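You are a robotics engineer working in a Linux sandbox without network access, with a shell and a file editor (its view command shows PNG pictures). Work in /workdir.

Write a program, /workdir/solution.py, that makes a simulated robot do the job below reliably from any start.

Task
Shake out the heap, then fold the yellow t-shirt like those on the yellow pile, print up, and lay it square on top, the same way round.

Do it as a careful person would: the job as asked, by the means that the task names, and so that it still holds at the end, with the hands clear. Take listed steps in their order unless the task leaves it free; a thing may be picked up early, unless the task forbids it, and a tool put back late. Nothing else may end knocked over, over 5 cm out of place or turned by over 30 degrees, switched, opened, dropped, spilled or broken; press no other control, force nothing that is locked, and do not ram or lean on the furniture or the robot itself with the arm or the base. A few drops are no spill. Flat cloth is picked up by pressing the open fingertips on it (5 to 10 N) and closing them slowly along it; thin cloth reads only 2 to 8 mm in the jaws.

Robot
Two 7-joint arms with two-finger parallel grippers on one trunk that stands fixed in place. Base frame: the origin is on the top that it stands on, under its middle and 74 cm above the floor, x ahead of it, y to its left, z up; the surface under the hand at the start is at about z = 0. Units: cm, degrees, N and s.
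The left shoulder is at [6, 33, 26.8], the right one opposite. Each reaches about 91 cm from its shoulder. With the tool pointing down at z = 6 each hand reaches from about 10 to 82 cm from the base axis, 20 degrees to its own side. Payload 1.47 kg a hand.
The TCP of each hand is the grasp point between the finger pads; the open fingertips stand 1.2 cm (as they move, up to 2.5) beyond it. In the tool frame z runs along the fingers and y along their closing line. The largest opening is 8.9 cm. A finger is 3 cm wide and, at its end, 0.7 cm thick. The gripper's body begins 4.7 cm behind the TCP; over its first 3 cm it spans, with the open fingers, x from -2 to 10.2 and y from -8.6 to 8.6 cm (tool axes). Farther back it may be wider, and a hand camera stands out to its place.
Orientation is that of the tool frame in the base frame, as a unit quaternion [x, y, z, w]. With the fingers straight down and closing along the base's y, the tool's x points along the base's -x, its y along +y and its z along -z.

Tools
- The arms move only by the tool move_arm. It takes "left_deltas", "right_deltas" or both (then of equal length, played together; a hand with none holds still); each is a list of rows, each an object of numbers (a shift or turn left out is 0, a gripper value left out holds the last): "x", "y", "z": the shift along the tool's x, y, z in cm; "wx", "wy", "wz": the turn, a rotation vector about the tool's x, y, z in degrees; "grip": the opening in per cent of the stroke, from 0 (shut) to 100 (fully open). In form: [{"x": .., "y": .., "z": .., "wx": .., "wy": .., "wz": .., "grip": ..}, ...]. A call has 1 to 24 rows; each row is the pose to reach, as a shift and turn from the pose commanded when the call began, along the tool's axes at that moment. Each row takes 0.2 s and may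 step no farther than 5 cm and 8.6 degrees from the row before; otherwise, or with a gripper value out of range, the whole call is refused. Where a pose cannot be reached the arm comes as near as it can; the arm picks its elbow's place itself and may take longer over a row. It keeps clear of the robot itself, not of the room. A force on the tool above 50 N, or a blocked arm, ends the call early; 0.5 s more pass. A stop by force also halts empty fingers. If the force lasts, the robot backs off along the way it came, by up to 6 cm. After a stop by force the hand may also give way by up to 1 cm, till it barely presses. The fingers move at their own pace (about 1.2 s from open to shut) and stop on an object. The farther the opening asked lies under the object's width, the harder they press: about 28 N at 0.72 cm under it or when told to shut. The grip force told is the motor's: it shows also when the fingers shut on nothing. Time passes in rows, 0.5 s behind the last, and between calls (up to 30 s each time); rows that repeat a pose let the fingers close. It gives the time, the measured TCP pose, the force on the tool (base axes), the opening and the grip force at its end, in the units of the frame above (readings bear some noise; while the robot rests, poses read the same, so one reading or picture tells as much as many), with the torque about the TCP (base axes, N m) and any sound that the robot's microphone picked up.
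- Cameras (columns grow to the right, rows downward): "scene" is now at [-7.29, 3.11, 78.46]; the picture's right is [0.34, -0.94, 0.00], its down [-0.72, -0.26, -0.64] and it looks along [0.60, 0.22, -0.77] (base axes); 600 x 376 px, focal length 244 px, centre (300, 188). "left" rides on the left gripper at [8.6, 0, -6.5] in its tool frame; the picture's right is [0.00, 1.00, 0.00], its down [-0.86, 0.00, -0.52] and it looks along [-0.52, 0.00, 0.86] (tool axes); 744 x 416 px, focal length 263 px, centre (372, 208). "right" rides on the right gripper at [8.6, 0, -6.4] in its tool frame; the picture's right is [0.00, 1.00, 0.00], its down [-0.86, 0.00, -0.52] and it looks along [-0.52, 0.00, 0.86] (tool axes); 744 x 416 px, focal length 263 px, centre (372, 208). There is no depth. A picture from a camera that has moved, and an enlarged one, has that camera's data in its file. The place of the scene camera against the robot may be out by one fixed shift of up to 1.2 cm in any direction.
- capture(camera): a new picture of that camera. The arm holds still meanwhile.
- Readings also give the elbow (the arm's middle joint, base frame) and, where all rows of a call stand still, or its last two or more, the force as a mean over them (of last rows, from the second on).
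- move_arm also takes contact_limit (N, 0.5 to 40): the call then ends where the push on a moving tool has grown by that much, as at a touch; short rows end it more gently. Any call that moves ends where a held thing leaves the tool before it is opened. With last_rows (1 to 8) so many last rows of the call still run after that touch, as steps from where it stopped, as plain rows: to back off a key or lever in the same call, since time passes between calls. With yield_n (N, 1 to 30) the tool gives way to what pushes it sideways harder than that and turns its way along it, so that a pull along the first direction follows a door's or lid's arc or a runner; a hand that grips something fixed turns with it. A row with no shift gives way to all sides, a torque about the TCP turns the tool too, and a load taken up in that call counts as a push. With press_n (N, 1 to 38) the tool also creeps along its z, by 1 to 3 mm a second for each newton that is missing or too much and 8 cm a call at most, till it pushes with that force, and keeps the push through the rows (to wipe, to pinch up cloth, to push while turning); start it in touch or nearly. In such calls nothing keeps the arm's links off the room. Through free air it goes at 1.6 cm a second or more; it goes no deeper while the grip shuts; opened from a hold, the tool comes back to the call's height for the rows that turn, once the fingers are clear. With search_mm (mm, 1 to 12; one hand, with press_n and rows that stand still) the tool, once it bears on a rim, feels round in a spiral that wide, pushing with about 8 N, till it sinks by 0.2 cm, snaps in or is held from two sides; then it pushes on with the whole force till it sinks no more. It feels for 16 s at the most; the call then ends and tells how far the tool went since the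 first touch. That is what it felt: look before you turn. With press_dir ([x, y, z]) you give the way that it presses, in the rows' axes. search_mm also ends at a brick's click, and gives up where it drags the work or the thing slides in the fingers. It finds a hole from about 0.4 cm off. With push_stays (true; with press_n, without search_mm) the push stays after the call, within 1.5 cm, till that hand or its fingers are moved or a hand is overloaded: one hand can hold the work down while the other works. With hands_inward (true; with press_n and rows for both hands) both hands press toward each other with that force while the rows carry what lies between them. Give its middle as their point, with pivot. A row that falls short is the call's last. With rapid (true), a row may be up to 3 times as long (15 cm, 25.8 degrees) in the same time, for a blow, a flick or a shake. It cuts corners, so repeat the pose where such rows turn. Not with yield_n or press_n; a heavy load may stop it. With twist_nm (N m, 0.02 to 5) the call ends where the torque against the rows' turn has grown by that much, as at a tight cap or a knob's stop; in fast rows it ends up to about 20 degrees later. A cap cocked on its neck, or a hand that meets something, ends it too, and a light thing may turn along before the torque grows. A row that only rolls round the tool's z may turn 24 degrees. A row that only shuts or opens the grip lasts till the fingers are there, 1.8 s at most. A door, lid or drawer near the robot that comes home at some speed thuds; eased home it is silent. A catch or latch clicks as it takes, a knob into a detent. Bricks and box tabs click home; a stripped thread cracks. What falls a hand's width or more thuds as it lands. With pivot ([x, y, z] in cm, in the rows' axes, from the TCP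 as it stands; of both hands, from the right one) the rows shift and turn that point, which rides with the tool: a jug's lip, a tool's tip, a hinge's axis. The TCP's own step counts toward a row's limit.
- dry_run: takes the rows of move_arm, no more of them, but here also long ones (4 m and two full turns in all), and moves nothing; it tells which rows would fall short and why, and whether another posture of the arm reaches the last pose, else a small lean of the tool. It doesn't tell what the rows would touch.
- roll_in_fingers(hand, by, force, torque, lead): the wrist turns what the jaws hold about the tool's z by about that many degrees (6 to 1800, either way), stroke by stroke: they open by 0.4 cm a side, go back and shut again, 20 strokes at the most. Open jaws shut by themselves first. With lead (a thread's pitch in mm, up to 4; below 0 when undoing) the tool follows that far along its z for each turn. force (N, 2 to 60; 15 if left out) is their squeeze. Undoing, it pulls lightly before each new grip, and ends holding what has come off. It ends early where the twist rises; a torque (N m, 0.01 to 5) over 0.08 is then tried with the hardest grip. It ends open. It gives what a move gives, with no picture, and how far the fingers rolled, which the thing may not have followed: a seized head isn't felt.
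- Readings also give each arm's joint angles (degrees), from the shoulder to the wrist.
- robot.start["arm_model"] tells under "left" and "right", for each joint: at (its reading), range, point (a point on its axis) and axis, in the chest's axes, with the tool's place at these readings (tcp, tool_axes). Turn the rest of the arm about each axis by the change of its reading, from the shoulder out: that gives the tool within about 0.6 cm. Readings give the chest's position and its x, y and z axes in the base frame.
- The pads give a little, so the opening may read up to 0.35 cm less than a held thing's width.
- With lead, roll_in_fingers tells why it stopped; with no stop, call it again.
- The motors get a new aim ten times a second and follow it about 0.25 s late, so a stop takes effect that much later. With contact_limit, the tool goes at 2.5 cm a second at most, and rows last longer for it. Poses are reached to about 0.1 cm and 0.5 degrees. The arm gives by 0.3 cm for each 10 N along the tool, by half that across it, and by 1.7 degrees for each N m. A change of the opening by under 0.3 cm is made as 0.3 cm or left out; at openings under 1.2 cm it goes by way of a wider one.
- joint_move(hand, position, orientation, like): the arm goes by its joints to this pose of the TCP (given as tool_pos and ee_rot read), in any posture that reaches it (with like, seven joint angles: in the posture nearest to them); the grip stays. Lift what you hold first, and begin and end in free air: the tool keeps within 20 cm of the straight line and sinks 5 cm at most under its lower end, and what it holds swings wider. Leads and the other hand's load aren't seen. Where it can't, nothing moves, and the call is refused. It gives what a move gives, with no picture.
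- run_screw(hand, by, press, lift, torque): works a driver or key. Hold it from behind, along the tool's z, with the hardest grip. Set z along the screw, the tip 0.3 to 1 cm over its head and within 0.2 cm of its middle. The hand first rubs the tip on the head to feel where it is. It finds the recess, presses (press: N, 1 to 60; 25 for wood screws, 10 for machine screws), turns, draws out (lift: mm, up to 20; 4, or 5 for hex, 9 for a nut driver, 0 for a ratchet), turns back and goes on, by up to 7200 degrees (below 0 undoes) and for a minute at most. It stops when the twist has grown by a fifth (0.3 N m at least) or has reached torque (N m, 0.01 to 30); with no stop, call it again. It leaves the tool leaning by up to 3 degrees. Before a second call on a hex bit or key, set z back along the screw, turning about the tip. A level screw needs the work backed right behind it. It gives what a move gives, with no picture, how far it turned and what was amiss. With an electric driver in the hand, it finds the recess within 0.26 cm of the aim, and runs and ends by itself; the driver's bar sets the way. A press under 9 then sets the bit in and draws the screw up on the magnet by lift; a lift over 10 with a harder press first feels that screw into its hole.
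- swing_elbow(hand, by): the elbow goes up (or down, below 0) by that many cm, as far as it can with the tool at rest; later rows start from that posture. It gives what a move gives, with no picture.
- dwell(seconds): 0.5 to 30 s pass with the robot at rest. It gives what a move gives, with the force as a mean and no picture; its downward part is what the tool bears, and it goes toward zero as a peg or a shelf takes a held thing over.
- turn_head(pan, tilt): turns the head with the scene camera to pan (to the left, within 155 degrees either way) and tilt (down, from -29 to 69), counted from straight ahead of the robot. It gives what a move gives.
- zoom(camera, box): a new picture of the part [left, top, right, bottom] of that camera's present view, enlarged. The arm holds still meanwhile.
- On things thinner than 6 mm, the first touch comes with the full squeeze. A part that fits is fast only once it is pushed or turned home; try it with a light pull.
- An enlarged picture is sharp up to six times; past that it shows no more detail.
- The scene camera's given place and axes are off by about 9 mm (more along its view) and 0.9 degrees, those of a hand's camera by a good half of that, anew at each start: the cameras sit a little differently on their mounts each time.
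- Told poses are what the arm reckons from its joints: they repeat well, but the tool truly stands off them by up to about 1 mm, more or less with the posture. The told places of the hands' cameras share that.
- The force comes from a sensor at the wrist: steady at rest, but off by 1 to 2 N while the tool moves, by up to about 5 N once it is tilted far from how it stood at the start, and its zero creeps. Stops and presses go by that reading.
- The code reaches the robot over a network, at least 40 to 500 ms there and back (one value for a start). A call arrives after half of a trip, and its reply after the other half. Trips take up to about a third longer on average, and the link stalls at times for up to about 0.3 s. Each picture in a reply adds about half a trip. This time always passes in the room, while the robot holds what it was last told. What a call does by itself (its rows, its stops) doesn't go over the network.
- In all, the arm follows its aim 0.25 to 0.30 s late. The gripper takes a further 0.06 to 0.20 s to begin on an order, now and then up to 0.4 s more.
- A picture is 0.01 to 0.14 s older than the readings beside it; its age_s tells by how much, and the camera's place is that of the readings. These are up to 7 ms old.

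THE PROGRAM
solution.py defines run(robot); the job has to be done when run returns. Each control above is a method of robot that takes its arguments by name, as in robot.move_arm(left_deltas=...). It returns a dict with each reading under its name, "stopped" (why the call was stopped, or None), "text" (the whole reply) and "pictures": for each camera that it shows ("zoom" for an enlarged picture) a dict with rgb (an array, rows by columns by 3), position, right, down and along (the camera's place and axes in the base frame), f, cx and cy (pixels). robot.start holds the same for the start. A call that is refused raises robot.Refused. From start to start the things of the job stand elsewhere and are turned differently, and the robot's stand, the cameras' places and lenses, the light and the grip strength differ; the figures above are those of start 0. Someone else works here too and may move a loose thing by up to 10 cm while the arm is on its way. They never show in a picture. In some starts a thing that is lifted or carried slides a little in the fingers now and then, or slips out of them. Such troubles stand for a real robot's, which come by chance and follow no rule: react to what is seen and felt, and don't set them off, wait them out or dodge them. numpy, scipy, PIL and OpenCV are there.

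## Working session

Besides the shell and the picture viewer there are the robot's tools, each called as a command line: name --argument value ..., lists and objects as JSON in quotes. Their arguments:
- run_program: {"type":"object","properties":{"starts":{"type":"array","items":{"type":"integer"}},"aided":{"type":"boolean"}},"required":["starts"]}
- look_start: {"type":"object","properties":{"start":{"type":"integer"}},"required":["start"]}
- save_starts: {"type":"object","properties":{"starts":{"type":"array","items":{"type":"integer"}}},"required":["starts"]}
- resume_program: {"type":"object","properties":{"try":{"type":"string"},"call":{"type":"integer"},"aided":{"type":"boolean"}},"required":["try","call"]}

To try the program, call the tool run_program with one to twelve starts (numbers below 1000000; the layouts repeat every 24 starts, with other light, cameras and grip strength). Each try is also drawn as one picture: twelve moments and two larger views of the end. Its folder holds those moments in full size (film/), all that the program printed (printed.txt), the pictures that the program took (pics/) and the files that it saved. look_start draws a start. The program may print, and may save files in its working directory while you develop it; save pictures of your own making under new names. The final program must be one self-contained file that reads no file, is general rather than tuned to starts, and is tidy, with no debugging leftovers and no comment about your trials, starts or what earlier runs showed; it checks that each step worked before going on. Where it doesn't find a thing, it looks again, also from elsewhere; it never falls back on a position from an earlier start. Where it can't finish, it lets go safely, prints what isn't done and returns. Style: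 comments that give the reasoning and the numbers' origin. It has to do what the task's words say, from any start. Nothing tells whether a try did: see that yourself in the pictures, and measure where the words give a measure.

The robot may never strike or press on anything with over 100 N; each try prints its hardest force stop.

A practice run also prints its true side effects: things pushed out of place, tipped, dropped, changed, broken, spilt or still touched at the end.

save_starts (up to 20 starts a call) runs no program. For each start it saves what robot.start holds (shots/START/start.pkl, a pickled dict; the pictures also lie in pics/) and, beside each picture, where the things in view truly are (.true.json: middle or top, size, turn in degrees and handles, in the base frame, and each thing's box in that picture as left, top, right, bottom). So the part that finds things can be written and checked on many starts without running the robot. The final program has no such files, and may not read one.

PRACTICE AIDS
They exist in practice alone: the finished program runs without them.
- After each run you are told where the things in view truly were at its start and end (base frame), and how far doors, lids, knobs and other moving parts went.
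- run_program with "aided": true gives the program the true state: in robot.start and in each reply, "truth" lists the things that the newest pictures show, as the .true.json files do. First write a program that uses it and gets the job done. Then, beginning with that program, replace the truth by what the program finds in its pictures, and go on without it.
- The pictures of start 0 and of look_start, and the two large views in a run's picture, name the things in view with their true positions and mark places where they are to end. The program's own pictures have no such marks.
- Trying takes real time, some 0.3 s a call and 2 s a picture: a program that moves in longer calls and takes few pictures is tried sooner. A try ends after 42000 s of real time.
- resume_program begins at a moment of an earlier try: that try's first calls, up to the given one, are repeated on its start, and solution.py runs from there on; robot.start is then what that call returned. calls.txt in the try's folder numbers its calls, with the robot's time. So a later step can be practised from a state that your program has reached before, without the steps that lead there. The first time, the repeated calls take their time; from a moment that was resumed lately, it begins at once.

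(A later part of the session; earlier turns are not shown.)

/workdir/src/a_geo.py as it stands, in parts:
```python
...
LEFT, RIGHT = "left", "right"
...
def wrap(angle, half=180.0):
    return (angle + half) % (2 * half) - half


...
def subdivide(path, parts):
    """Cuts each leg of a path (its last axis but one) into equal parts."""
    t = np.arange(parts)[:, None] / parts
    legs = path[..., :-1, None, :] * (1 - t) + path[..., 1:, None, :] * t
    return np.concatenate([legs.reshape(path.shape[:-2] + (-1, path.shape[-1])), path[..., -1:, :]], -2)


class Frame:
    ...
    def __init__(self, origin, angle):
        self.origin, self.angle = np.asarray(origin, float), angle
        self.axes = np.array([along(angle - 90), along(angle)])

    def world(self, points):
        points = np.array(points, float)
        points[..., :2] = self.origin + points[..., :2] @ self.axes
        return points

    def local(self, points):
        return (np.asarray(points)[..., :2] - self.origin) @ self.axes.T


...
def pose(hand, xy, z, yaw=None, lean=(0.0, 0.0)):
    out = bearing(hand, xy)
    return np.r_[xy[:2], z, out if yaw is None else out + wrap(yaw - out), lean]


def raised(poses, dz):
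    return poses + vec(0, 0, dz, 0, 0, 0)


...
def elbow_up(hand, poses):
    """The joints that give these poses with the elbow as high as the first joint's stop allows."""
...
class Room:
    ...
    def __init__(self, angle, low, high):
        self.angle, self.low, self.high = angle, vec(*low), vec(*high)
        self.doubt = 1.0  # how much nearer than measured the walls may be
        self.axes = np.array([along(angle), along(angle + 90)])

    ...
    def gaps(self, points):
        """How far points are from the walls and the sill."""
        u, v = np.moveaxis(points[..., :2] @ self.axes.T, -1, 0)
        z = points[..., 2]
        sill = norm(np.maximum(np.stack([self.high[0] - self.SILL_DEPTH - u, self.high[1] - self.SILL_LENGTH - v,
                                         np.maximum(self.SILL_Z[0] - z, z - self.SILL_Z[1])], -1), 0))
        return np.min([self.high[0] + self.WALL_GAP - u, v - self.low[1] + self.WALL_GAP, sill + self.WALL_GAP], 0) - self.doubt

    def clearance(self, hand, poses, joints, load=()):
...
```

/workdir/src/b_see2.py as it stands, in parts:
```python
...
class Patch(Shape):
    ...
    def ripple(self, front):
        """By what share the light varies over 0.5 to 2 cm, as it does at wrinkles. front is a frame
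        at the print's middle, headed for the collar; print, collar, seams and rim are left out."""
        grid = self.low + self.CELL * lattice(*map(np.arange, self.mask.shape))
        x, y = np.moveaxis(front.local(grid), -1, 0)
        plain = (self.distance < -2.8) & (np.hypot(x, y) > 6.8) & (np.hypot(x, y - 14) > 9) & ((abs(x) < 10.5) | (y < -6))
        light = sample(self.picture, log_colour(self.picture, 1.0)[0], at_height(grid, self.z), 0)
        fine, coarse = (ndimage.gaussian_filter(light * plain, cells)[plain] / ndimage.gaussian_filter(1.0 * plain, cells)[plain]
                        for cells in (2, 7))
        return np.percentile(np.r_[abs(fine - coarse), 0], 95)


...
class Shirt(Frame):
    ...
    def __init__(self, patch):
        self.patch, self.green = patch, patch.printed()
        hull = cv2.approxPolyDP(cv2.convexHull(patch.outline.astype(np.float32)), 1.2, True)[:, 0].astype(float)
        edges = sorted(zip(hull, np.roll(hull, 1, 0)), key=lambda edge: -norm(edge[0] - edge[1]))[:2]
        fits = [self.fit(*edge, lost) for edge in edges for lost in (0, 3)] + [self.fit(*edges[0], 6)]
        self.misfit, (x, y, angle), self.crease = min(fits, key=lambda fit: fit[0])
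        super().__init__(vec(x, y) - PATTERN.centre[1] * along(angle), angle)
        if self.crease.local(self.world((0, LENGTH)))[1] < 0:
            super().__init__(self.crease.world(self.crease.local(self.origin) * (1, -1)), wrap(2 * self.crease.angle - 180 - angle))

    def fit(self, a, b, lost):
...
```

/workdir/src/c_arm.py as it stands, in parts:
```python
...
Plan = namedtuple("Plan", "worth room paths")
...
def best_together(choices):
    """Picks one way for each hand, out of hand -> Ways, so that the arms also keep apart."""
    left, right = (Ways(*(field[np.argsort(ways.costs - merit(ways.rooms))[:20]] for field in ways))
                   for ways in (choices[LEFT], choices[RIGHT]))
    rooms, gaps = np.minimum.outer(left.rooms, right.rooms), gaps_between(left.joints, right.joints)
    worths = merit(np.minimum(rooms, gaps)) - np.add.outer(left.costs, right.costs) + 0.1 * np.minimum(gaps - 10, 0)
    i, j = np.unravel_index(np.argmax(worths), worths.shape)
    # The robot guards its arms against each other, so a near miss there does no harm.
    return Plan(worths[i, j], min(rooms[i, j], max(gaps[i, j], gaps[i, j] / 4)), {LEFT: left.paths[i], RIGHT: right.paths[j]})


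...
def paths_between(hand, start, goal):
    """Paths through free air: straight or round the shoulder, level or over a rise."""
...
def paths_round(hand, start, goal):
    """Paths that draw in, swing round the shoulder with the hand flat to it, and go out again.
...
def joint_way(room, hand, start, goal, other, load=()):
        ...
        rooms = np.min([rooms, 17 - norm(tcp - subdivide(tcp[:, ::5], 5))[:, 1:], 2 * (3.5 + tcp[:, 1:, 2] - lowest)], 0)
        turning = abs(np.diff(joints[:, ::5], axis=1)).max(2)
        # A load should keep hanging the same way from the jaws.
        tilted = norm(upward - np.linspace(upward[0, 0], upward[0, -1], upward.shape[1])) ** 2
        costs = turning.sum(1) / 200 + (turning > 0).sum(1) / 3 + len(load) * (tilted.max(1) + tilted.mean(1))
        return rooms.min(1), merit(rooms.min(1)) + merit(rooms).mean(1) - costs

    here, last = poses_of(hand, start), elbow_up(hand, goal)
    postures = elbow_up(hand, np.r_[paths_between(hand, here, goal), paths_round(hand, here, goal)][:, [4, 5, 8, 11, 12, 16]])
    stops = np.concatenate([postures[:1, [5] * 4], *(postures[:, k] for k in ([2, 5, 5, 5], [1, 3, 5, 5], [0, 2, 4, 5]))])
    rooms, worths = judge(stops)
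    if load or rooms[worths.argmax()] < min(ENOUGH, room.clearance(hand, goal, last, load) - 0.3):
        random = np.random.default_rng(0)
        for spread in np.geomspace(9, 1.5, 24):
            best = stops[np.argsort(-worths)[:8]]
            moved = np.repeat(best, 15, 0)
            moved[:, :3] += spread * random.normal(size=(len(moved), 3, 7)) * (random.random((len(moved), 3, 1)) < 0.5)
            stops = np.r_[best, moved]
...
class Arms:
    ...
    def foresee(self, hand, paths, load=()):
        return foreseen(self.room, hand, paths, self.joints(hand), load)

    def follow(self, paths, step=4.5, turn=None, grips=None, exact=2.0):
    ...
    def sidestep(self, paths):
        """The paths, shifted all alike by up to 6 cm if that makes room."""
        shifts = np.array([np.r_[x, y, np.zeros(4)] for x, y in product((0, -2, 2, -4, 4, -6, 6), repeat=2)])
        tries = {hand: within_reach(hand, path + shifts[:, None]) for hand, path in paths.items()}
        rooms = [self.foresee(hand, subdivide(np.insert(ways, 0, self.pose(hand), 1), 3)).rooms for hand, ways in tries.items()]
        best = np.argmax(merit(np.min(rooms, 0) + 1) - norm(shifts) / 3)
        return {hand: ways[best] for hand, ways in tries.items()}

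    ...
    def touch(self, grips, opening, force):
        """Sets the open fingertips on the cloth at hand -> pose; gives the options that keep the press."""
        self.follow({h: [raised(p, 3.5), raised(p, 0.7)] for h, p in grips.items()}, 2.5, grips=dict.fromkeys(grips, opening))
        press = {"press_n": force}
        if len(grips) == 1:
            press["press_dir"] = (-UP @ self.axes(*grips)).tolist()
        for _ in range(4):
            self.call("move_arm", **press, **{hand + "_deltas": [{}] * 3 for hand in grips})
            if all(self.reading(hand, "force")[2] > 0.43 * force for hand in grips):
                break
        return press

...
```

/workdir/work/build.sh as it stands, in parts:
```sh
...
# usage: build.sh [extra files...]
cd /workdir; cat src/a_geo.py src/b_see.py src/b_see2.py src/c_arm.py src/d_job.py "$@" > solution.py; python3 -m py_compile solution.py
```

```bash
cd /workdir; cat src/a_geo.py src/b_see.py src/b_see2.py src/c_arm.py src/d_job.py > /tmp/before.py
python3 - <<'E'
import re
def sub(f,a,b):
    s=open(f).read(); assert s.count(a)==1,(f,a); open(f,'w').write(s.replace(a,b))
sub('src/a_geo.py',"        return np.min([self.high[0] + self.WALL_GAP - u, v - self.low[1] + self.WALL_GAP, sill + self.WALL_GAP], 0) - self.doubt",
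"        return np.min([self.high[0] + self.WALL_GAP - u, v - self.low[1] + self.WALL_GAP,\n                       sill + self.WALL_GAP], 0) - self.doubt")
sub('src/b_see2.py',"            super().__init__(self.crease.world(self.crease.local(self.origin) * (1, -1)), wrap(2 * self.crease.angle - 180 - angle))",
"            super().__init__(self.crease.world(self.crease.local(self.origin) * (1, -1)),\n                             wrap(2 * self.crease.angle - 180 - angle))")
sub('src/b_see2.py',"        fine, coarse = (ndimage.gaussian_filter(light * plain, cells)[plain] / ndimage.gaussian_filter(1.0 * plain, cells)[plain]\n",
"        fine, coarse = (ndimage.gaussian_filter(light * plain, cells)[plain]\n                        / ndimage.gaussian_filter(1.0 * plain, cells)[plain]\n")
sub('src/c_arm.py',"    return Plan(worths[i, j], min(rooms[i, j], max(gaps[i, j], gaps[i, j] / 4)), {LEFT: left.paths[i], RIGHT: right.paths[j]})",
"    return Plan(worths[i, j], min(rooms[i, j], max(gaps[i, j], gaps[i, j] / 4)),\n                {LEFT: left.paths[i], RIGHT: right.paths[j]})")
sub('src/c_arm.py',"    postures = elbow_up(hand, np.r_[paths_between(hand, here, goal), paths_round(hand, here, goal)][:, [4, 5, 8, 11, 12, 16]])",
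"    postures = elbow_up(hand, np.r_[paths_between(hand, here, goal),\n                                    paths_round(hand, here, goal)][:, [4, 5, 8, 11, 12, 16]])")
sub('src/c_arm.py',"        rooms = [self.foresee(hand, subdivide(np.insert(ways, 0, self.pose(hand), 1), 3)).rooms for hand, ways in tries.items()]",
"        rooms = [self.foresee(hand, subdivide(np.insert(ways, 0, self.pose(hand), 1), 3)).rooms\n                 for hand, ways in tries.items()]")
sub('src/c_arm.py',"        self.follow({h: [raised(p, 3.5), raised(p, 0.7)] for h, p in grips.items()}, 2.5, grips=dict.fromkeys(grips, opening))",
"        self.follow({h: [raised(p, 3.5), raised(p, 0.7)] for h, p in grips.items()}, 2.5,\n                    grips=dict.fromkeys(grips, opening))")
E
cat src/a_geo.py src/b_see.py src/b_see2.py src/c_arm.py src/d_job.py > /tmp/after.py
python3 -c "
import ast
print(ast.dump(ast.parse(open('/tmp/before.py').read()))==ast.dump(ast.parse(open('/tmp/after.py').read())))"
cat src/a_geo.py
```

```text
True
"""Shakes out a heaped t-shirt, folds it like those on the pile and lays it on top of them.

The robot looks at the shirt, does the next thing to it, lets go and looks again:
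  1. It shakes the shirt by one tip after another until it has two opposite corners.
  2. It lays the shirt down from its sleeves and then from its hem, which leaves it flat, print up.
  3. It tucks both sides and then the hem half under, so that the print stays on top.
  4. It lays the packet on the pile, smooths it and checks it from two sides.
What does not look or feel right is done again, if need be from the shaking on.
Lengths are in cm, angles in degrees, forces in N and times in s.
"""
from collections import namedtuple
from contextlib import suppress
from copy import copy
from itertools import permutations, product

import cv2
import numpy as np
from scipy import ndimage
from scipy.spatial.distance import cdist
from scipy.spatial.transform import Rotation

LEFT, RIGHT = "left", "right"
HANDS = (LEFT, RIGHT)
OTHER = {LEFT: RIGHT, RIGHT: LEFT}
SIDE = {LEFT: 1, RIGHT: -1}
SHOULDER = {LEFT: np.array([6.0, 33.0, 26.8]), RIGHT: np.array([6.0, -33.0, 26.8])}
UP = np.array([0.0, 0.0, 1.0])


class Trouble(Exception):
    """A step did not work; the text says what was seen or felt."""


# ------------------------------------------------------------------ geometry

def vec(*values):
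    return np.array(values, float)


def norm(v):
    return np.linalg.norm(v, axis=-1)


def unit(v):
    v = np.asarray(v, float)
    return v / np.maximum(norm(v), 1e-9)[..., None]


def wrap(angle, half=180.0):
    return (angle + half) % (2 * half) - half


def heading(v):
    return np.degrees(np.arctan2(v[..., 1], v[..., 0]))


def along(angle):
    return np.stack([np.cos(np.radians(angle)), np.sin(np.radians(angle))], -1)


def lattice(first, second):
    return np.stack(np.meshgrid(first, second, indexing="ij"), -1).astype(float)


def at_height(points, z):
    points = np.asarray(points, float)[..., :2]
    return np.concatenate([points, np.broadcast_to(z, points.shape[:-1])[..., None]], -1)


def subdivide(path, parts):
    """Cuts each leg of a path (its last axis but one) into equal parts."""
    t = np.arange(parts)[:, None] / parts
    legs = path[..., :-1, None, :] * (1 - t) + path[..., 1:, None, :] * t
    return np.concatenate([legs.reshape(path.shape[:-2] + (-1, path.shape[-1])), path[..., -1:, :]], -2)


class Frame:
    """A place on the table. Local points are (across, ahead), with an optional height."""

    def __init__(self, origin, angle):
        self.origin, self.angle = np.asarray(origin, float), angle
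        self.axes = np.array([along(angle - 90), along(angle)])

    def world(self, points):
        points = np.array(points, float)
        points[..., :2] = self.origin + points[..., :2] @ self.axes
        return points

    def local(self, points):
        return (np.asarray(points)[..., :2] - self.origin) @ self.axes.T


def bearing(hand, point):
    """The heading from the shoulder. It runs on through the inner side and past the back,
    as the arm goes there between the mast and its own base, away from the walls."""
    inward = -60 * SIDE[hand]
    return inward + wrap(heading(np.asarray(point)[..., :2] - SHOULDER[hand][:2]) - inward)


# A pose is [x, y, z, yaw, lean_x, lean_y]: yaw is the heading of the tool's x (the
# camera's side), lean is the way and the angle by which the fingers leave the vertical.
# Yaw is kept within 180 degrees of the hand's bearing from its shoulder, so that a
# straight blend of two poses never winds the last joint through its stop.

def pose(hand, xy, z, yaw=None, lean=(0.0, 0.0)):
    out = bearing(hand, xy)
    return np.r_[xy[:2], z, out if yaw is None else out + wrap(yaw - out), lean]


def raised(poses, dz):
    return poses + vec(0, 0, dz, 0, 0, 0)


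def shifted(poses, shift):
    return poses + np.r_[shift, 0, 0, 0, 0]


def tool_axes(poses):
    poses = np.asarray(poses)
    tilt = np.stack([poses[..., 5], -poses[..., 4], 0 * poses[..., 4]], -1).reshape(-1, 3)
    c, s = along(poses[..., 3]).reshape(-1, 2).T
    upright = np.array([[c, s, 0 * c], [s, -c, 0 * c], [0 * c, 0 * c, 0 * c - 1]]).transpose(2, 0, 1)
    return (Rotation.from_rotvec(tilt, degrees=True).as_matrix() @ upright).reshape(poses.shape[:-1] + (3, 3))


def pose_of(hand, position, axes, last_joint):
    lean = unit(axes[..., :2, 2]) * np.degrees(np.arccos(np.clip(-axes[..., 2:, 2], -1, 1)))
    x = Rotation.from_rotvec(at_height(lean[..., ::-1] * (-1, 1), 0.0), degrees=True).apply(axes[..., 0].copy())
    about = bearing(hand, position) - last_joint
    return np.concatenate([position, (about + wrap(heading(x) - about))[..., None], lean], -1)


# From arm_model, with the arm straight up: the step to each joint from the one before. The joints
# turn about z and y by turns, and the left arm's readings count the z turns the other way.
JOINT_STEPS = np.array([(0, 0, 0), (0, 0, 0), (0, 0, 0), (5.25, 0, 29.3), (-7.75, 0, 0), (0, 0, 34.3), (-7.6, 0, 0)])
JOINT_RANGE = np.array([(-175, -116, -175, -3, -175, -95, -175), (175, 118, 175, 181, 175, 178, 175)])
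JOINT_SENSE = {LEFT: vec(-1, 1, -1, 1, -1, 1, -1), RIGHT: np.ones(7)}
HAND_LENGTH, WRIST_STEP, WRIST_REACH = 24.6, 7.6, (13.5, 64.0)
# The right arm as balls: link, middle in that link's axes, radius; the left is its mirror image. The arm's
# were laid over its pictures; the hand's follow its description, with the jaws half open and the camera at -x.
BALLS = np.array([
    (1, 0, 7, 0, 6), (1, 0, 6, 12, 4.5), (2, 0, 0, 18, 5.3), (3, 0, 5.5, 0, 5), (3, 0, 0, 0, 5.5),
    (3, 0, -6.5, 0, 5.5), (3, -7.75, -8.5, 7, 5), (3, -7.75, 0, 8, 5.3), (3, -7.75, 0, 18, 5.2), (4, 0, -8, 27.5, 3.8),
    (4, 0, -6.5, 34.3, 4.6), (5, 0, 0, 0, 4.8), (6, 0, 0, -4.5, 4.5), (6, 0, 0, 6, 5),
    (6, 0, 2, 14.6, 4), (6, 0, -2, 14.6, 4), (6, 0, 4.2, 19.1, 2.4), (6, 0, -4.2, 19.1, 2.4), (6, 0, 2, 25.4, 1.5),
    (6, 0, -2, 25.4, 1.5), (6, -8.6, 0, 17.6, 2.4), (6, -5.5, 0, 12.6, 2.2), (6, 5.5, 0, 11.6, 2.6)])
LINK, RADII = BALLS[:, 0].astype(int), BALLS[:, 4]


def links(hand, joints):
    """The places and axes of the seven links."""
    place, axes = SHOULDER[hand], np.eye(3)
    places, frames = [], []
    for k, step in enumerate(JOINT_STEPS):
        c, s = np.moveaxis(along(joints[..., k]), -1, 0)
        a, b = (2, 0) if k % 2 else (0, 1)
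        turn = np.zeros(c.shape + (3, 3)) + np.eye(3)
        turn[..., a, a], turn[..., a, b], turn[..., b, a], turn[..., b, b] = c, -s, s, c
        place, axes = place + axes @ step, axes @ turn
        places.append(np.broadcast_to(place, c.shape + (3,)))
        frames.append(axes)
    return np.stack(places, -2), np.stack(frames, -3)


def tcp_of(hand, joints):
    places, frames = links(hand, joints)
    return places[..., 6, :] + HAND_LENGTH * frames[..., 6, :, 2]


def poses_of(hand, joints):
    axes = links(hand, joints)[1][..., 6, :, :] * (-1, -1, 1)
    return pose_of(hand, tcp_of(hand, joints), axes, joints[..., 6])


def approach(hand, joints, poses, times, moving=np.ones(7)):
    """Steps the joints toward the poses by the least motion, which is how the robot does it."""
    goal = tool_axes(poses) * (-1, -1, 1)
    for _ in range(times):
        places, frames = links(hand, joints)
        pivots = np.where(np.arange(7)[:, None] % 2, frames[..., 1], frames[..., 2])
        tcp = places[..., 6, :] + HAND_LENGTH * pivots[..., 6, :]
        rates = np.concatenate([np.cross(pivots, tcp[..., None, :] - places) / 100, pivots], -1) * moving[:, None]
        miss = np.concatenate([(poses[..., :3] - tcp) / 100, np.cross(frames[..., 6, :, :], goal, axis=-2).sum(-1) / 2], -1)
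        step = rates @ np.linalg.solve(np.swapaxes(rates, -1, -2) @ rates + 1e-4 * np.eye(6), miss[..., None])
        step = np.degrees(step[..., 0])
        joints = joints + step / np.maximum(abs(step).max(-1, keepdims=True) / 35, 1)
    return joints


def elbow_up(hand, poses):
    """The joints that give these poses with the elbow as high as the first joint's stop allows."""
    out = bearing(hand, poses)
    guess = np.stack(np.broadcast_arrays(out, 0, 0, 110, 0, 70, out - poses[..., 3]), -1)
    joints = approach(hand, guess, poses, 6, vec(1, 1, 0, 1, 1, 1, 1))
    excess = joints[..., :1] - np.clip(joints[..., :1], -156, 156)
    if excess.any():
        joints = approach(hand, joints + excess * vec(-1, 0, 1, 0, 0, 0, 0), poses, 3, vec(0, 1, 1, 1, 1, 1, 1))
    return joints


def joints_along(hand, paths, joints=None):
    """The joints at each pose of the paths, setting out from given ones or with the elbow up."""
    joints = elbow_up(hand, paths[..., 0, :]) if joints is None else np.broadcast_to(joints, paths.shape[:-2] + (7,))
    found = []
    for poses in np.moveaxis(paths, -2, 0):
        joints = approach(hand, joints, poses, 2)
        found.append(joints)
    return np.stack(found, -2)


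def balls_of(hand, joints):
    places, frames = links(hand, joints)
    return places[..., LINK, :] + np.einsum("...bij,bj->...bi", frames[..., LINK, :, :], BALLS[:, 1:4] * (1, -SIDE[hand], 1))


def within_reach(hand, poses):
    """Leans the tool from or toward the shoulder as little as brings the wrist into reach."""
    leans = np.array(sorted(range(-20, 51, 5), key=abs), float)
    tries = np.repeat(poses[..., None, :], len(leans), -2)
    tries[..., 4:] += along(bearing(hand, poses))[..., None, :] * leans[:, None]
    lean = np.radians(norm(tries[..., 4:]))[..., None]
    fingers = np.concatenate([unit(tries[..., 4:]) * np.sin(lean), -np.cos(lean)], -1)
    flange = tries[..., :3] - HAND_LENGTH * fingers
    side = at_height(along(bearing(hand, flange) + 90), 0.0)
    span = norm(flange - WRIST_STEP * unit(np.cross(fingers, side)) - SHOULDER[hand])
    # A wrist right over the shoulder would spin the first joint, so 10 cm are kept from there.
    margin = np.min([span - WRIST_REACH[0], WRIST_REACH[1] - span, norm(flange[..., :2] - SHOULDER[hand][:2]) - 10], 0)
    first = np.argmax(np.minimum(margin, 3), -1)
    return np.take_along_axis(tries, first[..., None, None], -2)[..., 0, :]


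def gaps_between(left_joints, right_joints):
    """The least gap between the arms, for each pairing of a left path with a right one."""
    a = np.moveaxis(balls_of(LEFT, left_joints), 1, 0).astype(np.float32)
    b = np.moveaxis(balls_of(RIGHT, right_joints), 1, 0).astype(np.float32)
    a, b = a.reshape(len(a), -1, 3), b.reshape(len(b), -1, 3)
    squares = (a * a).sum(-1)[:, :, None] + (b * b).sum(-1)[:, None] - 2 * a @ b.transpose(0, 2, 1)
    nearest = np.sqrt(np.maximum(squares.min(0), 0)).reshape(len(left_joints), len(RADII), len(right_joints), -1)
    return (nearest - RADII[:, None, None] - RADII).min((1, 3))


def post_gap(points, centre, radius, top):
    aside, above = norm(points[..., :2] - centre[:2]) - radius, points[..., 2] - top
    return np.hypot(np.maximum(aside, 0), np.maximum(above, 0)) + np.minimum(np.maximum(aside, above), 0)


class Room:
    """The table top as a rectangle: u runs to the long wall, v along it to the open end."""

    # Triangulated in the pictures: the walls stand 1 cm behind the top, and the window sill
    # juts 5 cm over it, 15 to 19 cm up, along the last 31 cm before the open end.
    WALL_GAP, SILL_DEPTH, SILL_LENGTH, SILL_Z = 1.0, 5.0, 31.0, (15.0, 19.0)

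    def __init__(self, angle, low, high):
        self.angle, self.low, self.high = angle, vec(*low), vec(*high)
        self.doubt = 1.0  # how much nearer than measured the walls may be
        self.axes = np.array([along(angle), along(angle + 90)])

    def inside(self, points):
        """How far points are from the nearest edge of the top (negative: beyond it)."""
        uv = np.asarray(points)[..., :2] @ self.axes.T
        return np.minimum(uv - self.low, self.high - uv).min(-1)

    def free(self, points):
        """How far table points are from an edge and from the feet of the robot."""
        feet = [norm(points[..., :2] - SHOULDER[h][:2]) - 6.5 for h in HANDS]
        return np.min(feet + [norm(points[..., :2] - vec(2, 0)) - 6, self.inside(points)], 0)

    def gaps(self, points):
        """How far points are from the walls and the sill."""
        u, v = np.moveaxis(points[..., :2] @ self.axes.T, -1, 0)
        z = points[..., 2]
        sill = norm(np.maximum(np.stack([self.high[0] - self.SILL_DEPTH - u, self.high[1] - self.SILL_LENGTH - v,
                                         np.maximum(self.SILL_Z[0] - z, z - self.SILL_Z[1])], -1), 0))
        return np.min([self.high[0] + self.WALL_GAP - u, v - self.low[1] + self.WALL_GAP,
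                       sill + self.WALL_GAP], 0) - self.doubt

    def clearance(self, hand, poses, joints, load=()):
        """The least room that hand and arm have, the ends of reach and of the joints included.
        A load is a set of balls (across the jaws, depth under the fingertips, radius)."""
        balls, (places, frames) = balls_of(hand, joints), links(hand, joints)
        tcp = places[..., 6, :] + HAND_LENGTH * frames[..., 6, :, 2]
        radii = RADII
        for across, depth, radius in load:
            ball = tcp + 3 * frames[..., 6, :, 2] + across * unit(np.cross(frames[..., 6, :, 1], UP)) - depth * UP
            balls, radii = np.concatenate([balls, ball[..., None, :]], -2), np.r_[radii, radius]
        own = np.where(np.r_[LINK == 6, np.ones(len(load))], post_gap(balls, SHOULDER[hand], 6, 33), 99)
        robot = np.min([own, post_gap(balls, SHOULDER[OTHER[hand]], 8, 36),
                        post_gap(balls, vec(0, 0), 2.5, 90), post_gap(balls, vec(3, 0), 4.5, 10)], 0) - radii
        stops = np.minimum(joints - JOINT_RANGE[0], JOINT_RANGE[1] - joints).min(-1)
        # With the wrist straight two joints line up, and the arm may wind itself round them.
        guarded = np.min([robot[..., :len(RADII)].min(-1), WRIST_REACH[1] - norm(places[..., 5, :] - SHOULDER[hand]),
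                          8 - 4 * norm(tcp - poses[..., :3]), stops / 3 - 1, joints[..., 5] / 3 - 1], 0)
        # The robot itself keeps within these bounds, so a near miss counts for less than at a wall.
        table = 2 * (balls[..., :len(RADII), 2] - RADII)[..., RADII > 2].min(-1)
        return np.min([(self.gaps(balls) - radii).min(-1), table, robot[..., len(RADII):].min(-1, initial=99),
                       np.maximum(guarded, guarded / 4)], 0)

    def clearance_at(self, hand, poses):
        return self.clearance(hand, poses, elbow_up(hand, poses))
```

```bash
cd /workdir; cat src/b_see.py src/b_see2.py
```

```text
# -------------------------------------------------------------------- vision

def project(picture, points):
    d = np.asarray(points, float) - picture["position"]
    depth = np.maximum(d @ picture["along"], 1e-3)
    return np.stack([picture["cx"] + picture["f"] * (d @ picture["right"]) / depth,
                     picture["cy"] + picture["f"] * (d @ picture["down"]) / depth], -1)


def unproject(picture, pixels, z):
    pixels = np.asarray(pixels, float)
    ray = picture["along"] + ((pixels[..., :1] - picture["cx"]) * picture["right"]
                              + (pixels[..., 1:] - picture["cy"]) * picture["down"]) / picture["f"]
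    return picture["position"] + ray * (z - picture["position"][2]) / np.minimum(ray[..., 2:], -1e-3)


def log_colour(picture, blur=0.8):
    """Logarithms of red, green and blue: their differences depend little on light and shade."""
    return np.moveaxis(np.log(cv2.GaussianBlur(picture["rgb"].astype(np.float32), (0, 0), blur) + 4), -1, 0)


def sample(picture, layer, points, outside=np.nan):
    """Values of a per-pixel layer where the picture shows a grid of points."""
    pixels = (project(picture, points) - 0.5).astype(np.float32)
    return cv2.remap(layer.astype(np.float32), pixels[..., 0], pixels[..., 1], cv2.INTER_LINEAR,
                     borderValue=outside)


TABLE_SIZE = (80, 120)  # measured in plan views of the top


def find_room(pictures):
    """Fits the table's rectangle. Walls and floor are both warmer in colour than the grey top,
    so red over blue steps up across each of its edges, by 0.06 at the least."""
    ticks = np.arange(-110.0, 110.5)
    grid = np.stack(np.meshgrid(ticks, ticks, [0.0], indexing="ij"), -1)[:, :, 0]
    slopes = []
    for picture in pictures:
        red, _, blue = log_colour(picture, 1.0)
        warmth = cv2.GaussianBlur(sample(picture, red - blue, grid), (5, 5), 1.0)
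        slope = np.nan_to_num(np.stack(np.gradient(warmth), -1))
        # Capped, so that the length of an edge counts and not its contrast.
        slopes.append(slope / np.maximum(norm(slope), 0.02)[..., None])
    slope = np.sum(slopes, 0).astype(np.float32)
    middle = len(ticks) // 2

    def fit(angle):
        turn = cv2.getRotationMatrix2D((middle, middle), -angle, 1)
        turned = cv2.warpAffine(slope, turn, slope.shape[:2]) @ np.array([along(angle), along(angle + 90)]).T
        steps = turned * (abs(turned) > 0.9 * norm(turned)[..., None])
        score = 0
        for k in (0, 1):
            # Sum along each side, for every place of the rectangle's low corner.
            sums = np.cumsum(steps[..., k], 1 - k)
            (a, b), size = np.ogrid[middle - 45:middle, middle - 95:middle - 30], TABLE_SIZE
            sides = sums[a + size[0], b + size[1]] - sums[a + size[0], b] - sums[a, b + size[1]] + sums[a, b]
            score = score + sides
        i, j = np.unravel_index(np.argmax(score), score.shape)
        return score[i, j], angle, vec(i - 45, j - 95)

    _, angle, _ = max((fit(a) for a in np.arange(-66, 24, 3.0)), key=lambda f: f[0])
    _, angle, low = max((fit(a) for a in angle + np.arange(-2, 2.1, 0.5)), key=lambda f: f[0])
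    return Room(angle, low, low + TABLE_SIZE)


def yellow_mask(picture):
    """Green squared over red times blue is e^0.55 on the shirts and about e^0.06 on the table."""
    red, green, blue = log_colour(picture)
    mask = (2 * green - red - blue > 0.3) & (red - green > -0.6) & (green > np.log(22))
    return cv2.morphologyEx(mask.astype(np.uint8), cv2.MORPH_OPEN, np.ones((3, 3), np.uint8))


def other_things(picture, room):
    """Table points covered by something strongly coloured that is not yellow."""
    red, green, blue = log_colour(picture, 1.5)
    grid = at_height(lattice(np.arange(-60, 90, 2), np.arange(-90, 70, 2)), 1.5)
    tint = sample(picture, np.where(green > np.log(18), red + blue - 2 * green, 0), grid, 0)
    return grid[ndimage.binary_opening((tint > 0.3) & (room.inside(grid) > 2), np.ones((2, 2)))][:, :2]


def resample(outline, step):
    closed = np.r_[outline, outline[:1]]
    run = np.r_[0, np.cumsum(norm(np.diff(closed, axis=0)))]
    return np.stack([np.interp(np.arange(0, run[-1], step), run, c) for c in closed.T], -1)


NUDGES = np.array(list(product((0, -1, 1), repeat=3))) * (1, 1, 3)


def laid_out(places, points):
    """Local points in each of many frames, given as (x, y, angle)."""
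    return places[:, None, :2] + points @ np.stack([along(places[:, 2] - 90), along(places[:, 2])], 1)


def best_place(misfit, places):
    """Improves guesses of (x, y, angle) in ever smaller steps; gives the best with its misfit."""
    for step in (1.5, 1.5, 1, 1, 0.5, 0.5, 0.25, 0.25, 0.12):
        tries = places[:, None] + step * NUDGES
        places = tries[np.arange(len(tries)), misfit(tries.reshape(-1, 3)).reshape(len(tries), -1).argmin(1)]
    misfits = misfit(places)
    return misfits.min(), places[misfits.argmin()]


class Shape:
    """An area in plan view."""

    CELL, STEP, MARGIN = 0.25, 0.3, 20.0

    def __init__(self, corners):
        self.outline = resample(corners, self.STEP)
        self.low = self.outline.min(0) - self.MARGIN
        self.mask = np.zeros(((np.ptp(self.outline, axis=0) + 2 * self.MARGIN) / self.CELL).astype(int), np.uint8)
        cv2.fillPoly(self.mask, [np.round((self.outline - self.low)[:, ::-1] / self.CELL * 16).astype(np.int32)], 1, shift=4)
        self.points = self.low + np.argwhere(self.mask) * self.CELL
        self.area, self.centre = len(self.points) * self.CELL ** 2, self.points.mean(0)
        inner, outer = (cv2.distanceTransform(m, cv2.DIST_L2, 5) for m in (self.mask, 1 - self.mask))
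        self.distance = (outer - inner) * self.CELL

    def outside(self, points):
        """How far points lie outside the rim (negative: inside)."""
        cells = np.moveaxis((np.asarray(points) - self.low) / self.CELL, -1, 0)
        return ndimage.map_coordinates(self.distance, cells.reshape(2, -1), order=1, mode="nearest").reshape(cells.shape[1:])

    def covers(self, points):
        return (self.outside(points) < 0).astype(float)

    def inward(self, points, radius=3.0):
        """The way into the cloth from rim points, and the share of a disc round them that is
        cloth: a half on a straight edge, a quarter at a square corner."""
        disc = lattice(*[np.linspace(-radius, radius, 16)] * 2).reshape(-1, 2)
        disc = disc[norm(disc) < radius]
        inside = self.covers(np.asarray(points)[..., None, :] + disc)
        return unit(inside @ disc), inside.mean(-1)

    def tips(self):
        """The rim's outward corners, the sharpest first."""
        share = ndimage.gaussian_filter1d(self.inward(self.outline)[1], 1.0, mode="wrap")
        found = np.flatnonzero((share <= ndimage.minimum_filter1d(share, 21, mode="wrap")) & (share < 0.41))
        return self.outline[found[np.argsort(share[found])]]

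    def farthest(self, measure):
        """The rim point with the greatest measure; a corner counts up to 3 cm more than an edge."""
        return self.outline[np.argmax(measure(self.outline) - 12 * self.inward(self.outline)[1])]

    def ends(self):
        first = self.farthest(lambda p: norm(p[:, None] - p[::5]).max(1))
        return first, self.farthest(lambda p: norm(p - first))

    def settle(self, frames, points):
        """From the best of some guesses, the frame that puts its local points on the rim."""
        places = np.array([(*frame.origin, frame.angle) for frame in frames])
        _, place = best_place(lambda tries: np.minimum(abs(self.outside(laid_out(tries, points))), 2).mean(-1), places)
        return Frame(place[:2], place[2])

    def rim_from(self, frame, start, way):
        """The last cloth on the way out from a point, all in a frame."""
        ray = start + np.arange(0, 30, 0.1)[:, None] * way
        return ray[np.flatnonzero(np.r_[True, self.outside(frame.world(ray[1:])) < 0])[-1]]

    def box(self):
        """The tightest rectangle: middle, sides, heading of the first side, share that is cloth."""
        middle, sides, angle = cv2.minAreaRect(self.outline.astype(np.float32))
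        return vec(*middle), vec(*sides), angle, self.area / max(np.prod(sides), 1)


class Patch(Shape):
    """A yellow area of a picture, taken to lie at a given height."""

    def __init__(self, picture, contour, z):
        super().__init__(unproject(picture, contour + 0.5, z)[:, :2])
        self.picture, self.z = picture, z
        height, width = picture["rgb"].shape[:2]
        self.cut = bool((contour < 2).any() or (contour > (width - 3, height - 3)).any())

    def printed(self):
        """The points that show the green print: red is below green there, well above on yellow."""
        red, green, _ = log_colour(self.picture)
        points = self.points[ndimage.binary_erosion(self.mask, iterations=4)[self.mask > 0]]
        hue = sample(self.picture, red - green, at_height(points, self.z)[:, None, :][::2], 9)[:, 0]
        return points[::2][hue < np.median(hue) - 0.28]

    def ripple(self, front):
        """By what share the light varies over 0.5 to 2 cm, as it does at wrinkles. front is a frame
        at the print's middle, headed for the collar; print, collar, seams and rim are left out."""
        grid = self.low + self.CELL * lattice(*map(np.arange, self.mask.shape))
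        x, y = np.moveaxis(front.local(grid), -1, 0)
        plain = (self.distance < -2.8) & (np.hypot(x, y) > 6.8) & (np.hypot(x, y - 14) > 9) & ((abs(x) < 10.5) | (y < -6))
        light = sample(self.picture, log_colour(self.picture, 1.0)[0], at_height(grid, self.z), 0)
        fine, coarse = (ndimage.gaussian_filter(light * plain, cells)[plain]
                        / ndimage.gaussian_filter(1.0 * plain, cells)[plain]
                        for cells in (2, 7))
        return np.percentile(np.r_[abs(fine - coarse), 0], 95)


def patches(picture, room, z):
    """The yellow areas on the table, the largest first."""
    found = []
    for contour in cv2.findContours(yellow_mask(picture), cv2.RETR_EXTERNAL, cv2.CHAIN_APPROX_NONE)[0]:
        points = unproject(picture, contour[:, 0] + 0.5, z)[:, :2]
        if len(points) > 30 and np.mean(room.inside(points) > -3) > 0.7 and np.ptp(points, axis=0).max() < 120:
            if cv2.contourArea(points.astype(np.float32)) > 25:
                found.append(Patch(picture, contour[:, 0], z))
    return sorted(found, key=lambda patch: -patch.area)


def realign(patch, picture, point, near=9.0):
    """How far the cloth round a point lies from where the patch has it, as a hand camera sees
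    it from near, and the share of that view which then agrees."""
    slack, cell = 6.5, Patch.CELL
    ticks = np.arange(-near, near + 0.01, cell)
    layer = 2.0 * yellow_mask(picture) - 1
    layer[int(picture["cy"] + 0.15 * picture["f"]):] = 0  # the open fingers stand below this row
    seen = sample(picture, layer, at_height(point + lattice(ticks, ticks), patch.z), 0)
    ticks = np.arange(-near - slack, near + slack + 0.01, cell)
    expected = (2 * patch.covers(point + lattice(ticks, ticks)) - 1).astype(np.float32)
    match = cv2.matchTemplate(expected, seen, cv2.TM_CCORR) / max(abs(seen).sum(), 1)
    shifts = lattice(*[np.linspace(slack, -slack, len(match))] * 2)
    best = np.unravel_index(np.argmax(match - (norm(shifts) / near) ** 2 / 8), match.shape)
    return shifts[best], (1 + match[best]) / 2


FULL_PRINT = 60  # points of Patch.printed; the whole print gives about 130
# Weave and grain give a ripple of 0.02. A packet's rounded top adds as much again.
FLAT_RIPPLE, PACKET_RIPPLE = 0.033, 0.075
SQUARE = 0.83  # the least share of its box that a square packet fills; the pile's shirts fill 0.92
OFF_MIDDLE = 2.3  # how far to the side the print, and the collar with it, may lie


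class Packet(Frame):
    """A folded shirt: its middle, its heading toward the collar, its width and length."""

    def __init__(self, patch):
        middle, sides, angle, self.fill = patch.box()
        green = patch.printed()
        if patch.cut or len(green) < FULL_PRINT:
            raise Trouble("no whole folded shirt with a print is in view")
        # The print lies nearer to the fold than to the collar.
        quarter = int(np.round((heading(middle - green.mean(0)) - angle) / 90))
        super().__init__(middle, wrap(angle + 90 * quarter))
        self.length, self.width = sides[quarter % 2], sides[1 - quarter % 2]
        self.patch = patch
        # A box would follow one side if the sides are not parallel, so the middle line is fitted.
        ys = np.linspace(-0.36, 0.3, 6) * self.length
        for _ in range(2):
            edges = np.array([[patch.rim_from(self, vec(0, y), vec(k, 0))[0] for k in (-1, 1)] for y in ys])
            slope, x = np.polyfit(ys, edges.mean(1), 1)
            super().__init__(self.world((x, 0)), self.angle - np.degrees(np.arctan(slope)))
        edge = np.mean([patch.rim_from(self, vec(x, 0), vec(0, -1))[1] for x in (-2, 0, 2)])
        self.fold, self.front = Frame(self.world((0, edge)), self.angle), Frame(np.median(green, 0), self.angle)

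    def flaw(self):
        """Why it could not lie neatly on the pile, or None. Its thickness makes it look 1 cm
        longer than it will lie there, and may shift its print by 0.5 cm."""
        if not (15.8 < self.width < 21.3 and 21.3 < self.length < 27):
            return f"it measures {self.width:.0f} by {self.length:.0f} cm"
        if self.fill < SQUARE:
            return "it is not square"
        if abs(self.local(self.front.origin)[0]) > OFF_MIDDLE + 0.5:
            return "its collar is not in the middle"
        return "it is wrinkled" if self.patch.ripple(self.front) > PACKET_RIPPLE else None


# The open shirt, measured in plan views, in cm from the middle of its hem.
HEM_CORNER, ARMPIT, CUFF, SLEEVE_TIP = vec(15.3, 0), vec(15.6, 26.4), vec(19.2, 25.3), vec(24.2, 33)
SHOULDER_END, COLLAR, LENGTH, PRINT_MIDDLE = vec(14, 39.7), vec(6.6, 42.7), 43.7, vec(0, 29)
HALF_PATTERN = np.array([HEM_CORNER, ARMPIT, CUFF, SLEEVE_TIP, SHOULDER_END, COLLAR, (5.2, LENGTH), (2.5, 42.2)])
PATTERN = Shape(np.r_[HALF_PATTERN, HALF_PATTERN[::-1] * (-1, 1)])


class Shirt(Frame):
    """The pattern laid on a patch, open or doubled over along one straight edge of the patch,
    as a shirt lies after it was put down from two hands. The frame is that of the collar's side.
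    misfit is the mean distance between the two rims."""

    def __init__(self, patch):
        self.patch, self.green = patch, patch.printed()
        hull = cv2.approxPolyDP(cv2.convexHull(patch.outline.astype(np.float32)), 1.2, True)[:, 0].astype(float)
        edges = sorted(zip(hull, np.roll(hull, 1, 0)), key=lambda edge: -norm(edge[0] - edge[1]))[:2]
        fits = [self.fit(*edge, lost) for edge in edges for lost in (0, 3)] + [self.fit(*edges[0], 6)]
        self.misfit, (x, y, angle), self.crease = min(fits, key=lambda fit: fit[0])
        super().__init__(vec(x, y) - PATTERN.centre[1] * along(angle), angle)
        if self.crease.local(self.world((0, LENGTH)))[1] < 0:
            super().__init__(self.crease.world(self.crease.local(self.origin) * (1, -1)),
                             wrap(2 * self.crease.angle - 180 - angle))

    def fit(self, a, b, lost):
        """lost is the width of cloth, on each side of the crease, that is rolled up in it."""
        patch = self.patch
        crease = Frame(a, heading(b - a) + 90)
        crease = Frame(a, crease.angle + 180 * (crease.local(patch.centre)[1] < 0))
        rim = patch.outline[::6]
        rim = rim[crease.local(rim)[:, 1] > 1.5]
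        crease = Frame(crease.world((0, -lost)), crease.angle)
        rims = np.array([rim, crease.world(crease.local(rim) * (1, -1))])
        pattern = np.r_[PATTERN.outline[::7], [PRINT_MIDDLE]] - PATTERN.centre

        def misfit(places):
            axes = np.stack([along(places[:, 2] - 90), along(places[:, 2])], 1)
            laid = crease.local(laid_out(places, pattern))
            laid[..., 1] = np.maximum(abs(laid[..., 1]), lost)
            laid = crease.world(laid)
            over = np.clip(patch.outside(laid), 0, 5).mean(-1) + lost / 10
            if len(self.green) > 20:
                over += 0.2 * np.clip(norm(laid[:, -1] - np.median(self.green, 0)) - 3.5, 0, 6)
            local = (rims[:, None] - places[:, None, :2]) @ axes.transpose(0, 2, 1) + PATTERN.centre
            return over + np.minimum(abs(PATTERN.outside(local).min(0)), 5).mean(-1)

        # The shirt's middle lies near the patch, or up to half its depth nearer to the crease.
        x, y = crease.local(patch.centre)
        middles = crease.world(lattice(x + np.arange(-9, 9.1, 3), np.arange(-1, y + 4, 3)).reshape(-1, 2))
        places = np.array([(*middle, angle) for middle in middles for angle in range(0, 360, 10)])
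        return *best_place(misfit, places[np.argsort(misfit(places))[:12]]), crease

    def placed(self, points):
        """Where points of the pattern lie, those beyond the crease doubled back."""
        laid = self.crease.local(self.world(points))
        laid[..., 1] = abs(laid[..., 1])
        return self.crease.world(laid)

    def lies_free(self, point):
        """Whether no other part lies on or under a point of the pattern."""
        mirrored = self.crease.world(self.crease.local(self.world(point)) * (1, -1))
        return PATTERN.outside(self.local(mirrored)) > 2.5

    def top_grips(self):
        """A point of the rim on each side of the collar, as far out on the sleeve as lies free,
        and how far they are apart on the open shirt; None if a side has no such point."""
        rim, grips, span = self.patch.outline, [], 0.0
        corners = self.patch.inward(rim)[1]
        for k in (1, -1):
            edge = np.linspace(SLEEVE_TIP, SHOULDER_END, 4) * (k, 1)
            depths = self.crease.local(self.world(np.r_[edge, [CUFF * (k, 1)]]))[:, 1]
            if depths.min() < 4 and depths.max() > -4:
                # The crease runs out through this sleeve, so the shirt ends there in a point.
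                way = self.crease.axes[0] * np.sign((self.placed(edge[1]) - self.patch.centre) @ self.crease.axes[0])
                at_collar = norm(rim - self.placed(COLLAR * (k, 1))) < 4.5
                grip = rim[np.argmax(rim @ way - 12 * corners - norm(rim - self.placed(edge[0])) / 3 - 9 * at_collar)]
                point = edge[np.argmin(norm(self.placed(edge) - grip))]
            else:
                point = next((p for p in edge if self.lies_free(p)), None)
                if point is None:
                    return None
                grip = rim[np.argmin(norm(rim - self.placed(point)) + 20 * corners * (abs(point[0]) == SLEEVE_TIP[0]))]
            if norm(grip - self.placed(point)) > 8:
                return None
            grips.append(grip)
            span += abs(point[0])
        return grips, span

    def free_corner(self, point):
        """Where a corner of the pattern can be pinched with no other part on or under it, or None."""
        place = self.crease.local(self.world(point))
        rim = self.patch.outline[norm(self.patch.outline - self.placed(point)) < 5]
        if len(rim) and (abs(place[1]) < 5 or self.lies_free(point)):
            shares = self.patch.inward(rim)[1]
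            if shares.min() < 0.42:
                return rim[np.argmin(shares + norm(rim - self.placed(point)) / 60)]
        return None


# The hem and 12 cm of each side, which is short of where a sleeve may lie.
LOWER_BODY = np.r_[np.c_[np.linspace(-1, 1, 21) * HEM_CORNER[0], np.zeros(21)],
                   lattice(vec(-1, 1) * HEM_CORNER[0], np.arange(1.5, 12.1, 1.5)).reshape(-1, 2)]


def find_hem(patch):
    """The shirt's frame, if its hem lies straight between two square corners; otherwise None."""
    found = []
    for tip, k in product(patch.tips(), (1, -1)):
        angle = heading(patch.inward(tip, 7.0)[0]) - 45 * k
        frame = patch.settle([Frame(tip - k * HEM_CORNER[0] * along(angle - 90), angle)], LOWER_BODY)
        rim = frame.local(patch.outline)
        gaps = np.r_[patch.outside(frame.world(LOWER_BODY)), PATTERN.outside(rim[rim[:, 1] < 11])]
        if frame.local(patch.centre)[1] > 14 and patch.area > 900:
            found.append((abs(gaps).max(), frame))
    misfit, frame = min(found, key=lambda fit: fit[0], default=(9, None))
    return frame if misfit < 2.8 else None


def crease_x(y):
    """Where the sides are folded. Hanging for the fold across and for the carry widens the collar
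    end by about 2 cm, and the pile is 18.3 cm wide. At the shirt's middle the flaps just meet, so that
    one hand can hold them both. The hem end, which comes to lie underneath, is narrower."""
    return np.interp(y, (0, LENGTH), (7.3, 8.0))


def outline_after(sides):
    """The rim of the shirt with these sides folded in, without the sleeve of an open side."""
    x, y = PATTERN.outline[::5].T
    folded = np.isin(np.sign(x), sides)
    limit = np.where(folded, crease_x(y), 99)
    return np.c_[np.clip(x, -limit, limit), y][folded | (abs(x) < 11) | (y < 20)]


class FaceUp(Frame):
    """The shirt lying print up, with none, one or both of its sides folded under.
    open_sides are those still to be folded. It is straight if it can be folded as it lies,
    and smooth if, besides, it has no wrinkle and no rolled end that would be folded in."""

    def __init__(self, patch):
        self.patch, green, fits = patch, patch.printed(), []
        middle = np.median(green, 0) if len(green) else patch.centre
        guesses = np.array([(*middle, angle) for angle in range(0, 360, 6)])
        for sides in ((), (1,), (-1,), (1, -1)):
            points = outline_after(sides) - PRINT_MIDDLE

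            def misfit(places):
                return np.minimum(abs(patch.outside(laid_out(places, points))), 2).mean(-1)

            fits.append(best_place(misfit, guesses[np.argsort(misfit(guesses))[:3]]))
        self.misfit, (x, y, angle) = min(fits, key=lambda fit: fit[0])
        super().__init__(vec(x, y) - PRINT_MIDDLE[1] * along(angle), wrap(angle))
        x, y = self.local(patch.outline).T
        self.open_sides = [k for k in (1, -1) if (k * x).max() > 10.5]
        self.neck = y[abs(x) < 8].max(initial=0)
        strip = outline_after((1, -1))
        gaps, ends = patch.outside(self.world(strip)), abs(strip[:, 0]) < 6
        aside, ahead = abs(self.local(middle) - PRINT_MIDDLE)
        print_in_place = len(green) >= FULL_PRINT and aside < OFF_MIDDLE and ahead < 3
        whole = abs(gaps[ends]).max() < 2.8 and gaps[abs(strip[:, 1] - 20) < 18].max() < 1.8
        self.straight = print_in_place and whole and self.misfit < 0.85
        self.smooth = self.neck > LENGTH - 1.2 and patch.ripple(Frame(middle, angle)) < FLAT_RIPPLE
```

```bash
cd /workdir; for i in $(seq 1 110); do if [ -s /tmp/all.txt ]; then break; fi; sleep 5; done; cat /tmp/all.txt; ps aux | grep "mock.py" | wc -l
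```

```text
 0|10:shaking out|95:sleeves|123:hem|145:hem|DONE|   clock 274 cpu 33 swings 8 dev 10.6 worst (1.0, 'right carry 157')|
 1|17:shaking out|85:sleeves|109:hem|129:hem|DONE|   clock 304 cpu 34 swings 31 dev 11.3 worst (0.0, 'left by_sleeves-spre 76')|
 2|10:shaking out|74:sleeves|101:hem|!! thin|DONE|   clock 255 cpu 30 swings 12 dev 8.1 worst (0.8, 'right carry 149')|
 3|15:shaking out|86:sleeves|110:hem|!! thin|DONE|   clock 295 cpu 36 swings 44 dev 11.5 worst (-0.3, 'left by_hem-take 88')|
 4|17:shaking out|106:sleeves|130:hem|163:hem|DONE|   clock 323 cpu 40 swings 53 dev 11.4 worst (-0.6, 'right by_hem-spre 103')|
 5|10:shaking out|78:sleeves|99:hem|120:hem|!! thin|DONE|   clock 272 cpu 25 swings 8 dev 7.4 worst (-0.1, 'right carry 157')|
 6|17:shaking out|85:sleeves|117:hem|!! collar|305:shaking out|375:sleeves|403:hem|426:hem|!! thin|DONE|   clock 606 cpu 58 swings 75 dev 12.9 worst (-0.6, 'right by_sleeves-spre 77')|
 7|10:shaking out|98:sleeves|127:hem|!! thin|!! collar|311:shaking out|376:sleeves|401:hem|DONE|   clock 552 cpu 50 swings 40 dev 13.0 worst (-0.2, 'right by_hem-take 93')|
 8|16:shaking out|80:sleeves|103:hem|128:hem|DONE|   clock 280 cpu 35 swings 33 dev 12.9 worst (0.6, 'right jm 163')|
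 9|16:shaking out|89:sleeves|112:hem|138:hem|DONE|   clock 292 cpu 32 swings 40 dev 9.4 worst (-0.1, 'right by_hem-take 82')|
 10|22:shaking out|88:sleeves|113:hem|DONE|   clock 276 cpu 30 swings 48 dev 9.6 worst (0.3, 'right fold_across 131')|
 11|10:shaking out|99:sleeves|129:hem|!! collar|293:shaking out|382:sleeves|410:hem|!! thin|DONE|   clock 565 cpu 46 swings 30 dev 13.4 worst (1.5, 'left by_hem-spre 281')|
 12|17:shaking out|79:sleeves|104:hem|!! collar|298:shaking out|386:sleeves|408:hem|429:hem|!! thin|!! collar|628:shaking out|690:sleeves|720:hem|741:hem|DONE|   clock 891 cpu 88 swings 113 dev 10.5 worst (-0.3, 'right by_sleeves-spre 484')|
 13|10:shaking out|82:sleeves|116:hem|138:hem|DONE|   clock 296 cpu 32 swings 34 dev 13.7 worst (0.1, 'right by_hem-spre 91')|
 14|18:shaking out|89:sleeves|111:hem|DONE|   clock 279 cpu 27 swings 33 dev 8.8 worst (-0.7, 'right by_sleeves-spre 73')|
 15|16:shaking out|89:sleeves|112:hem|!! thin|DONE|   clock 281 cpu 26 swings 34 dev 13.1 worst (0.2, 'left by_hem-take 82')|
 16|12:shaking out|75:sleeves|104:hem|DONE|   clock 247 cpu 27 swings 23 dev 11.3 worst (0.2, 'right by_hem-spre 84')|
 17|11:shaking out|98:sleeves|122:hem|DONE|   clock 276 cpu 28 swings 21 dev 10.3 worst (0.0, 'right fold_side 112')|
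 18|10:shaking out|100:sleeves|121:hem|142:hem|!! thin|DONE|   clock 313 cpu 28 swings 9 dev 15.5 worst (-0.3, 'left shake_out-trai 49')|
 19|10:shaking out|75:sleeves|98:hem|DONE|   clock 252 cpu 22 swings 5 dev 5.1 worst (0.0, 'right by_sleeves-take 59')|
 20|10:shaking out|75:sleeves|103:hem|!! collar|267:shaking out|358:sleeves|388:hem|408:hem|DONE|   clock 551 cpu 46 swings 39 dev 14.0 worst (1.2, 'right by_sleeves-spre 245')|
 21|16:shaking out|82:sleeves|111:hem|142:hem|!! thin|DONE|   clock 305 cpu 33 swings 42 dev 11.5 worst (-0.2, 'left by_hem-take 88')|
 22|10:shaking out|76:sleeves|108:hem|!! thin|DONE|   clock 262 cpu 27 swings 11 dev 8.4 worst (1.5, 'left shake_out-trai 23')|
 23|17:shaking out|103:sleeves|129:hem|DIAG left 0 31 [ 34. -34.  47. -75.  21. -40.] 2.5 [-45.  25. -32.  69.  25.  46.  -5.] {'wall': [2.5, 19.0], 'own': 53.3, 'other': 18.0, 'mast': 13.3, 'reach':|DIAG right 6 31 [  6. -18.  39.  15.  10.   3.] -3.0 [114. -62.  -2. 133. -13. 110.  94.] {'wall': [-3.0, 5.0], 'own': 7.6, 'other': 37.8, 'mast': 9.9, 'reach':|!! there is no room for the arms there|!! there is no room for the arms there|!! there is no room for the arms there|!! there is no room for the arms there|!! there is no room for the arms there|!! there is no room for the arms there|!! there is no room for the arms there|!! there is no room for the arms there|!! there is no room for the arms there|!! there is no room for the arms there|!! there is no room for the arms there|!! there is no room for the arms there|The hands are not clear yet, as there is no room for the arms there|The hands are not clear yet, as there is no room for the arms there|The hands are not clear yet, as there is no room for the arms there|Not done: the shirt is not folded and laid on the pile.|   clock 148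 cpu 37 swings 11 dev 12.2 worst (0.0, 'right shake_out-trai-take 38')|1
```

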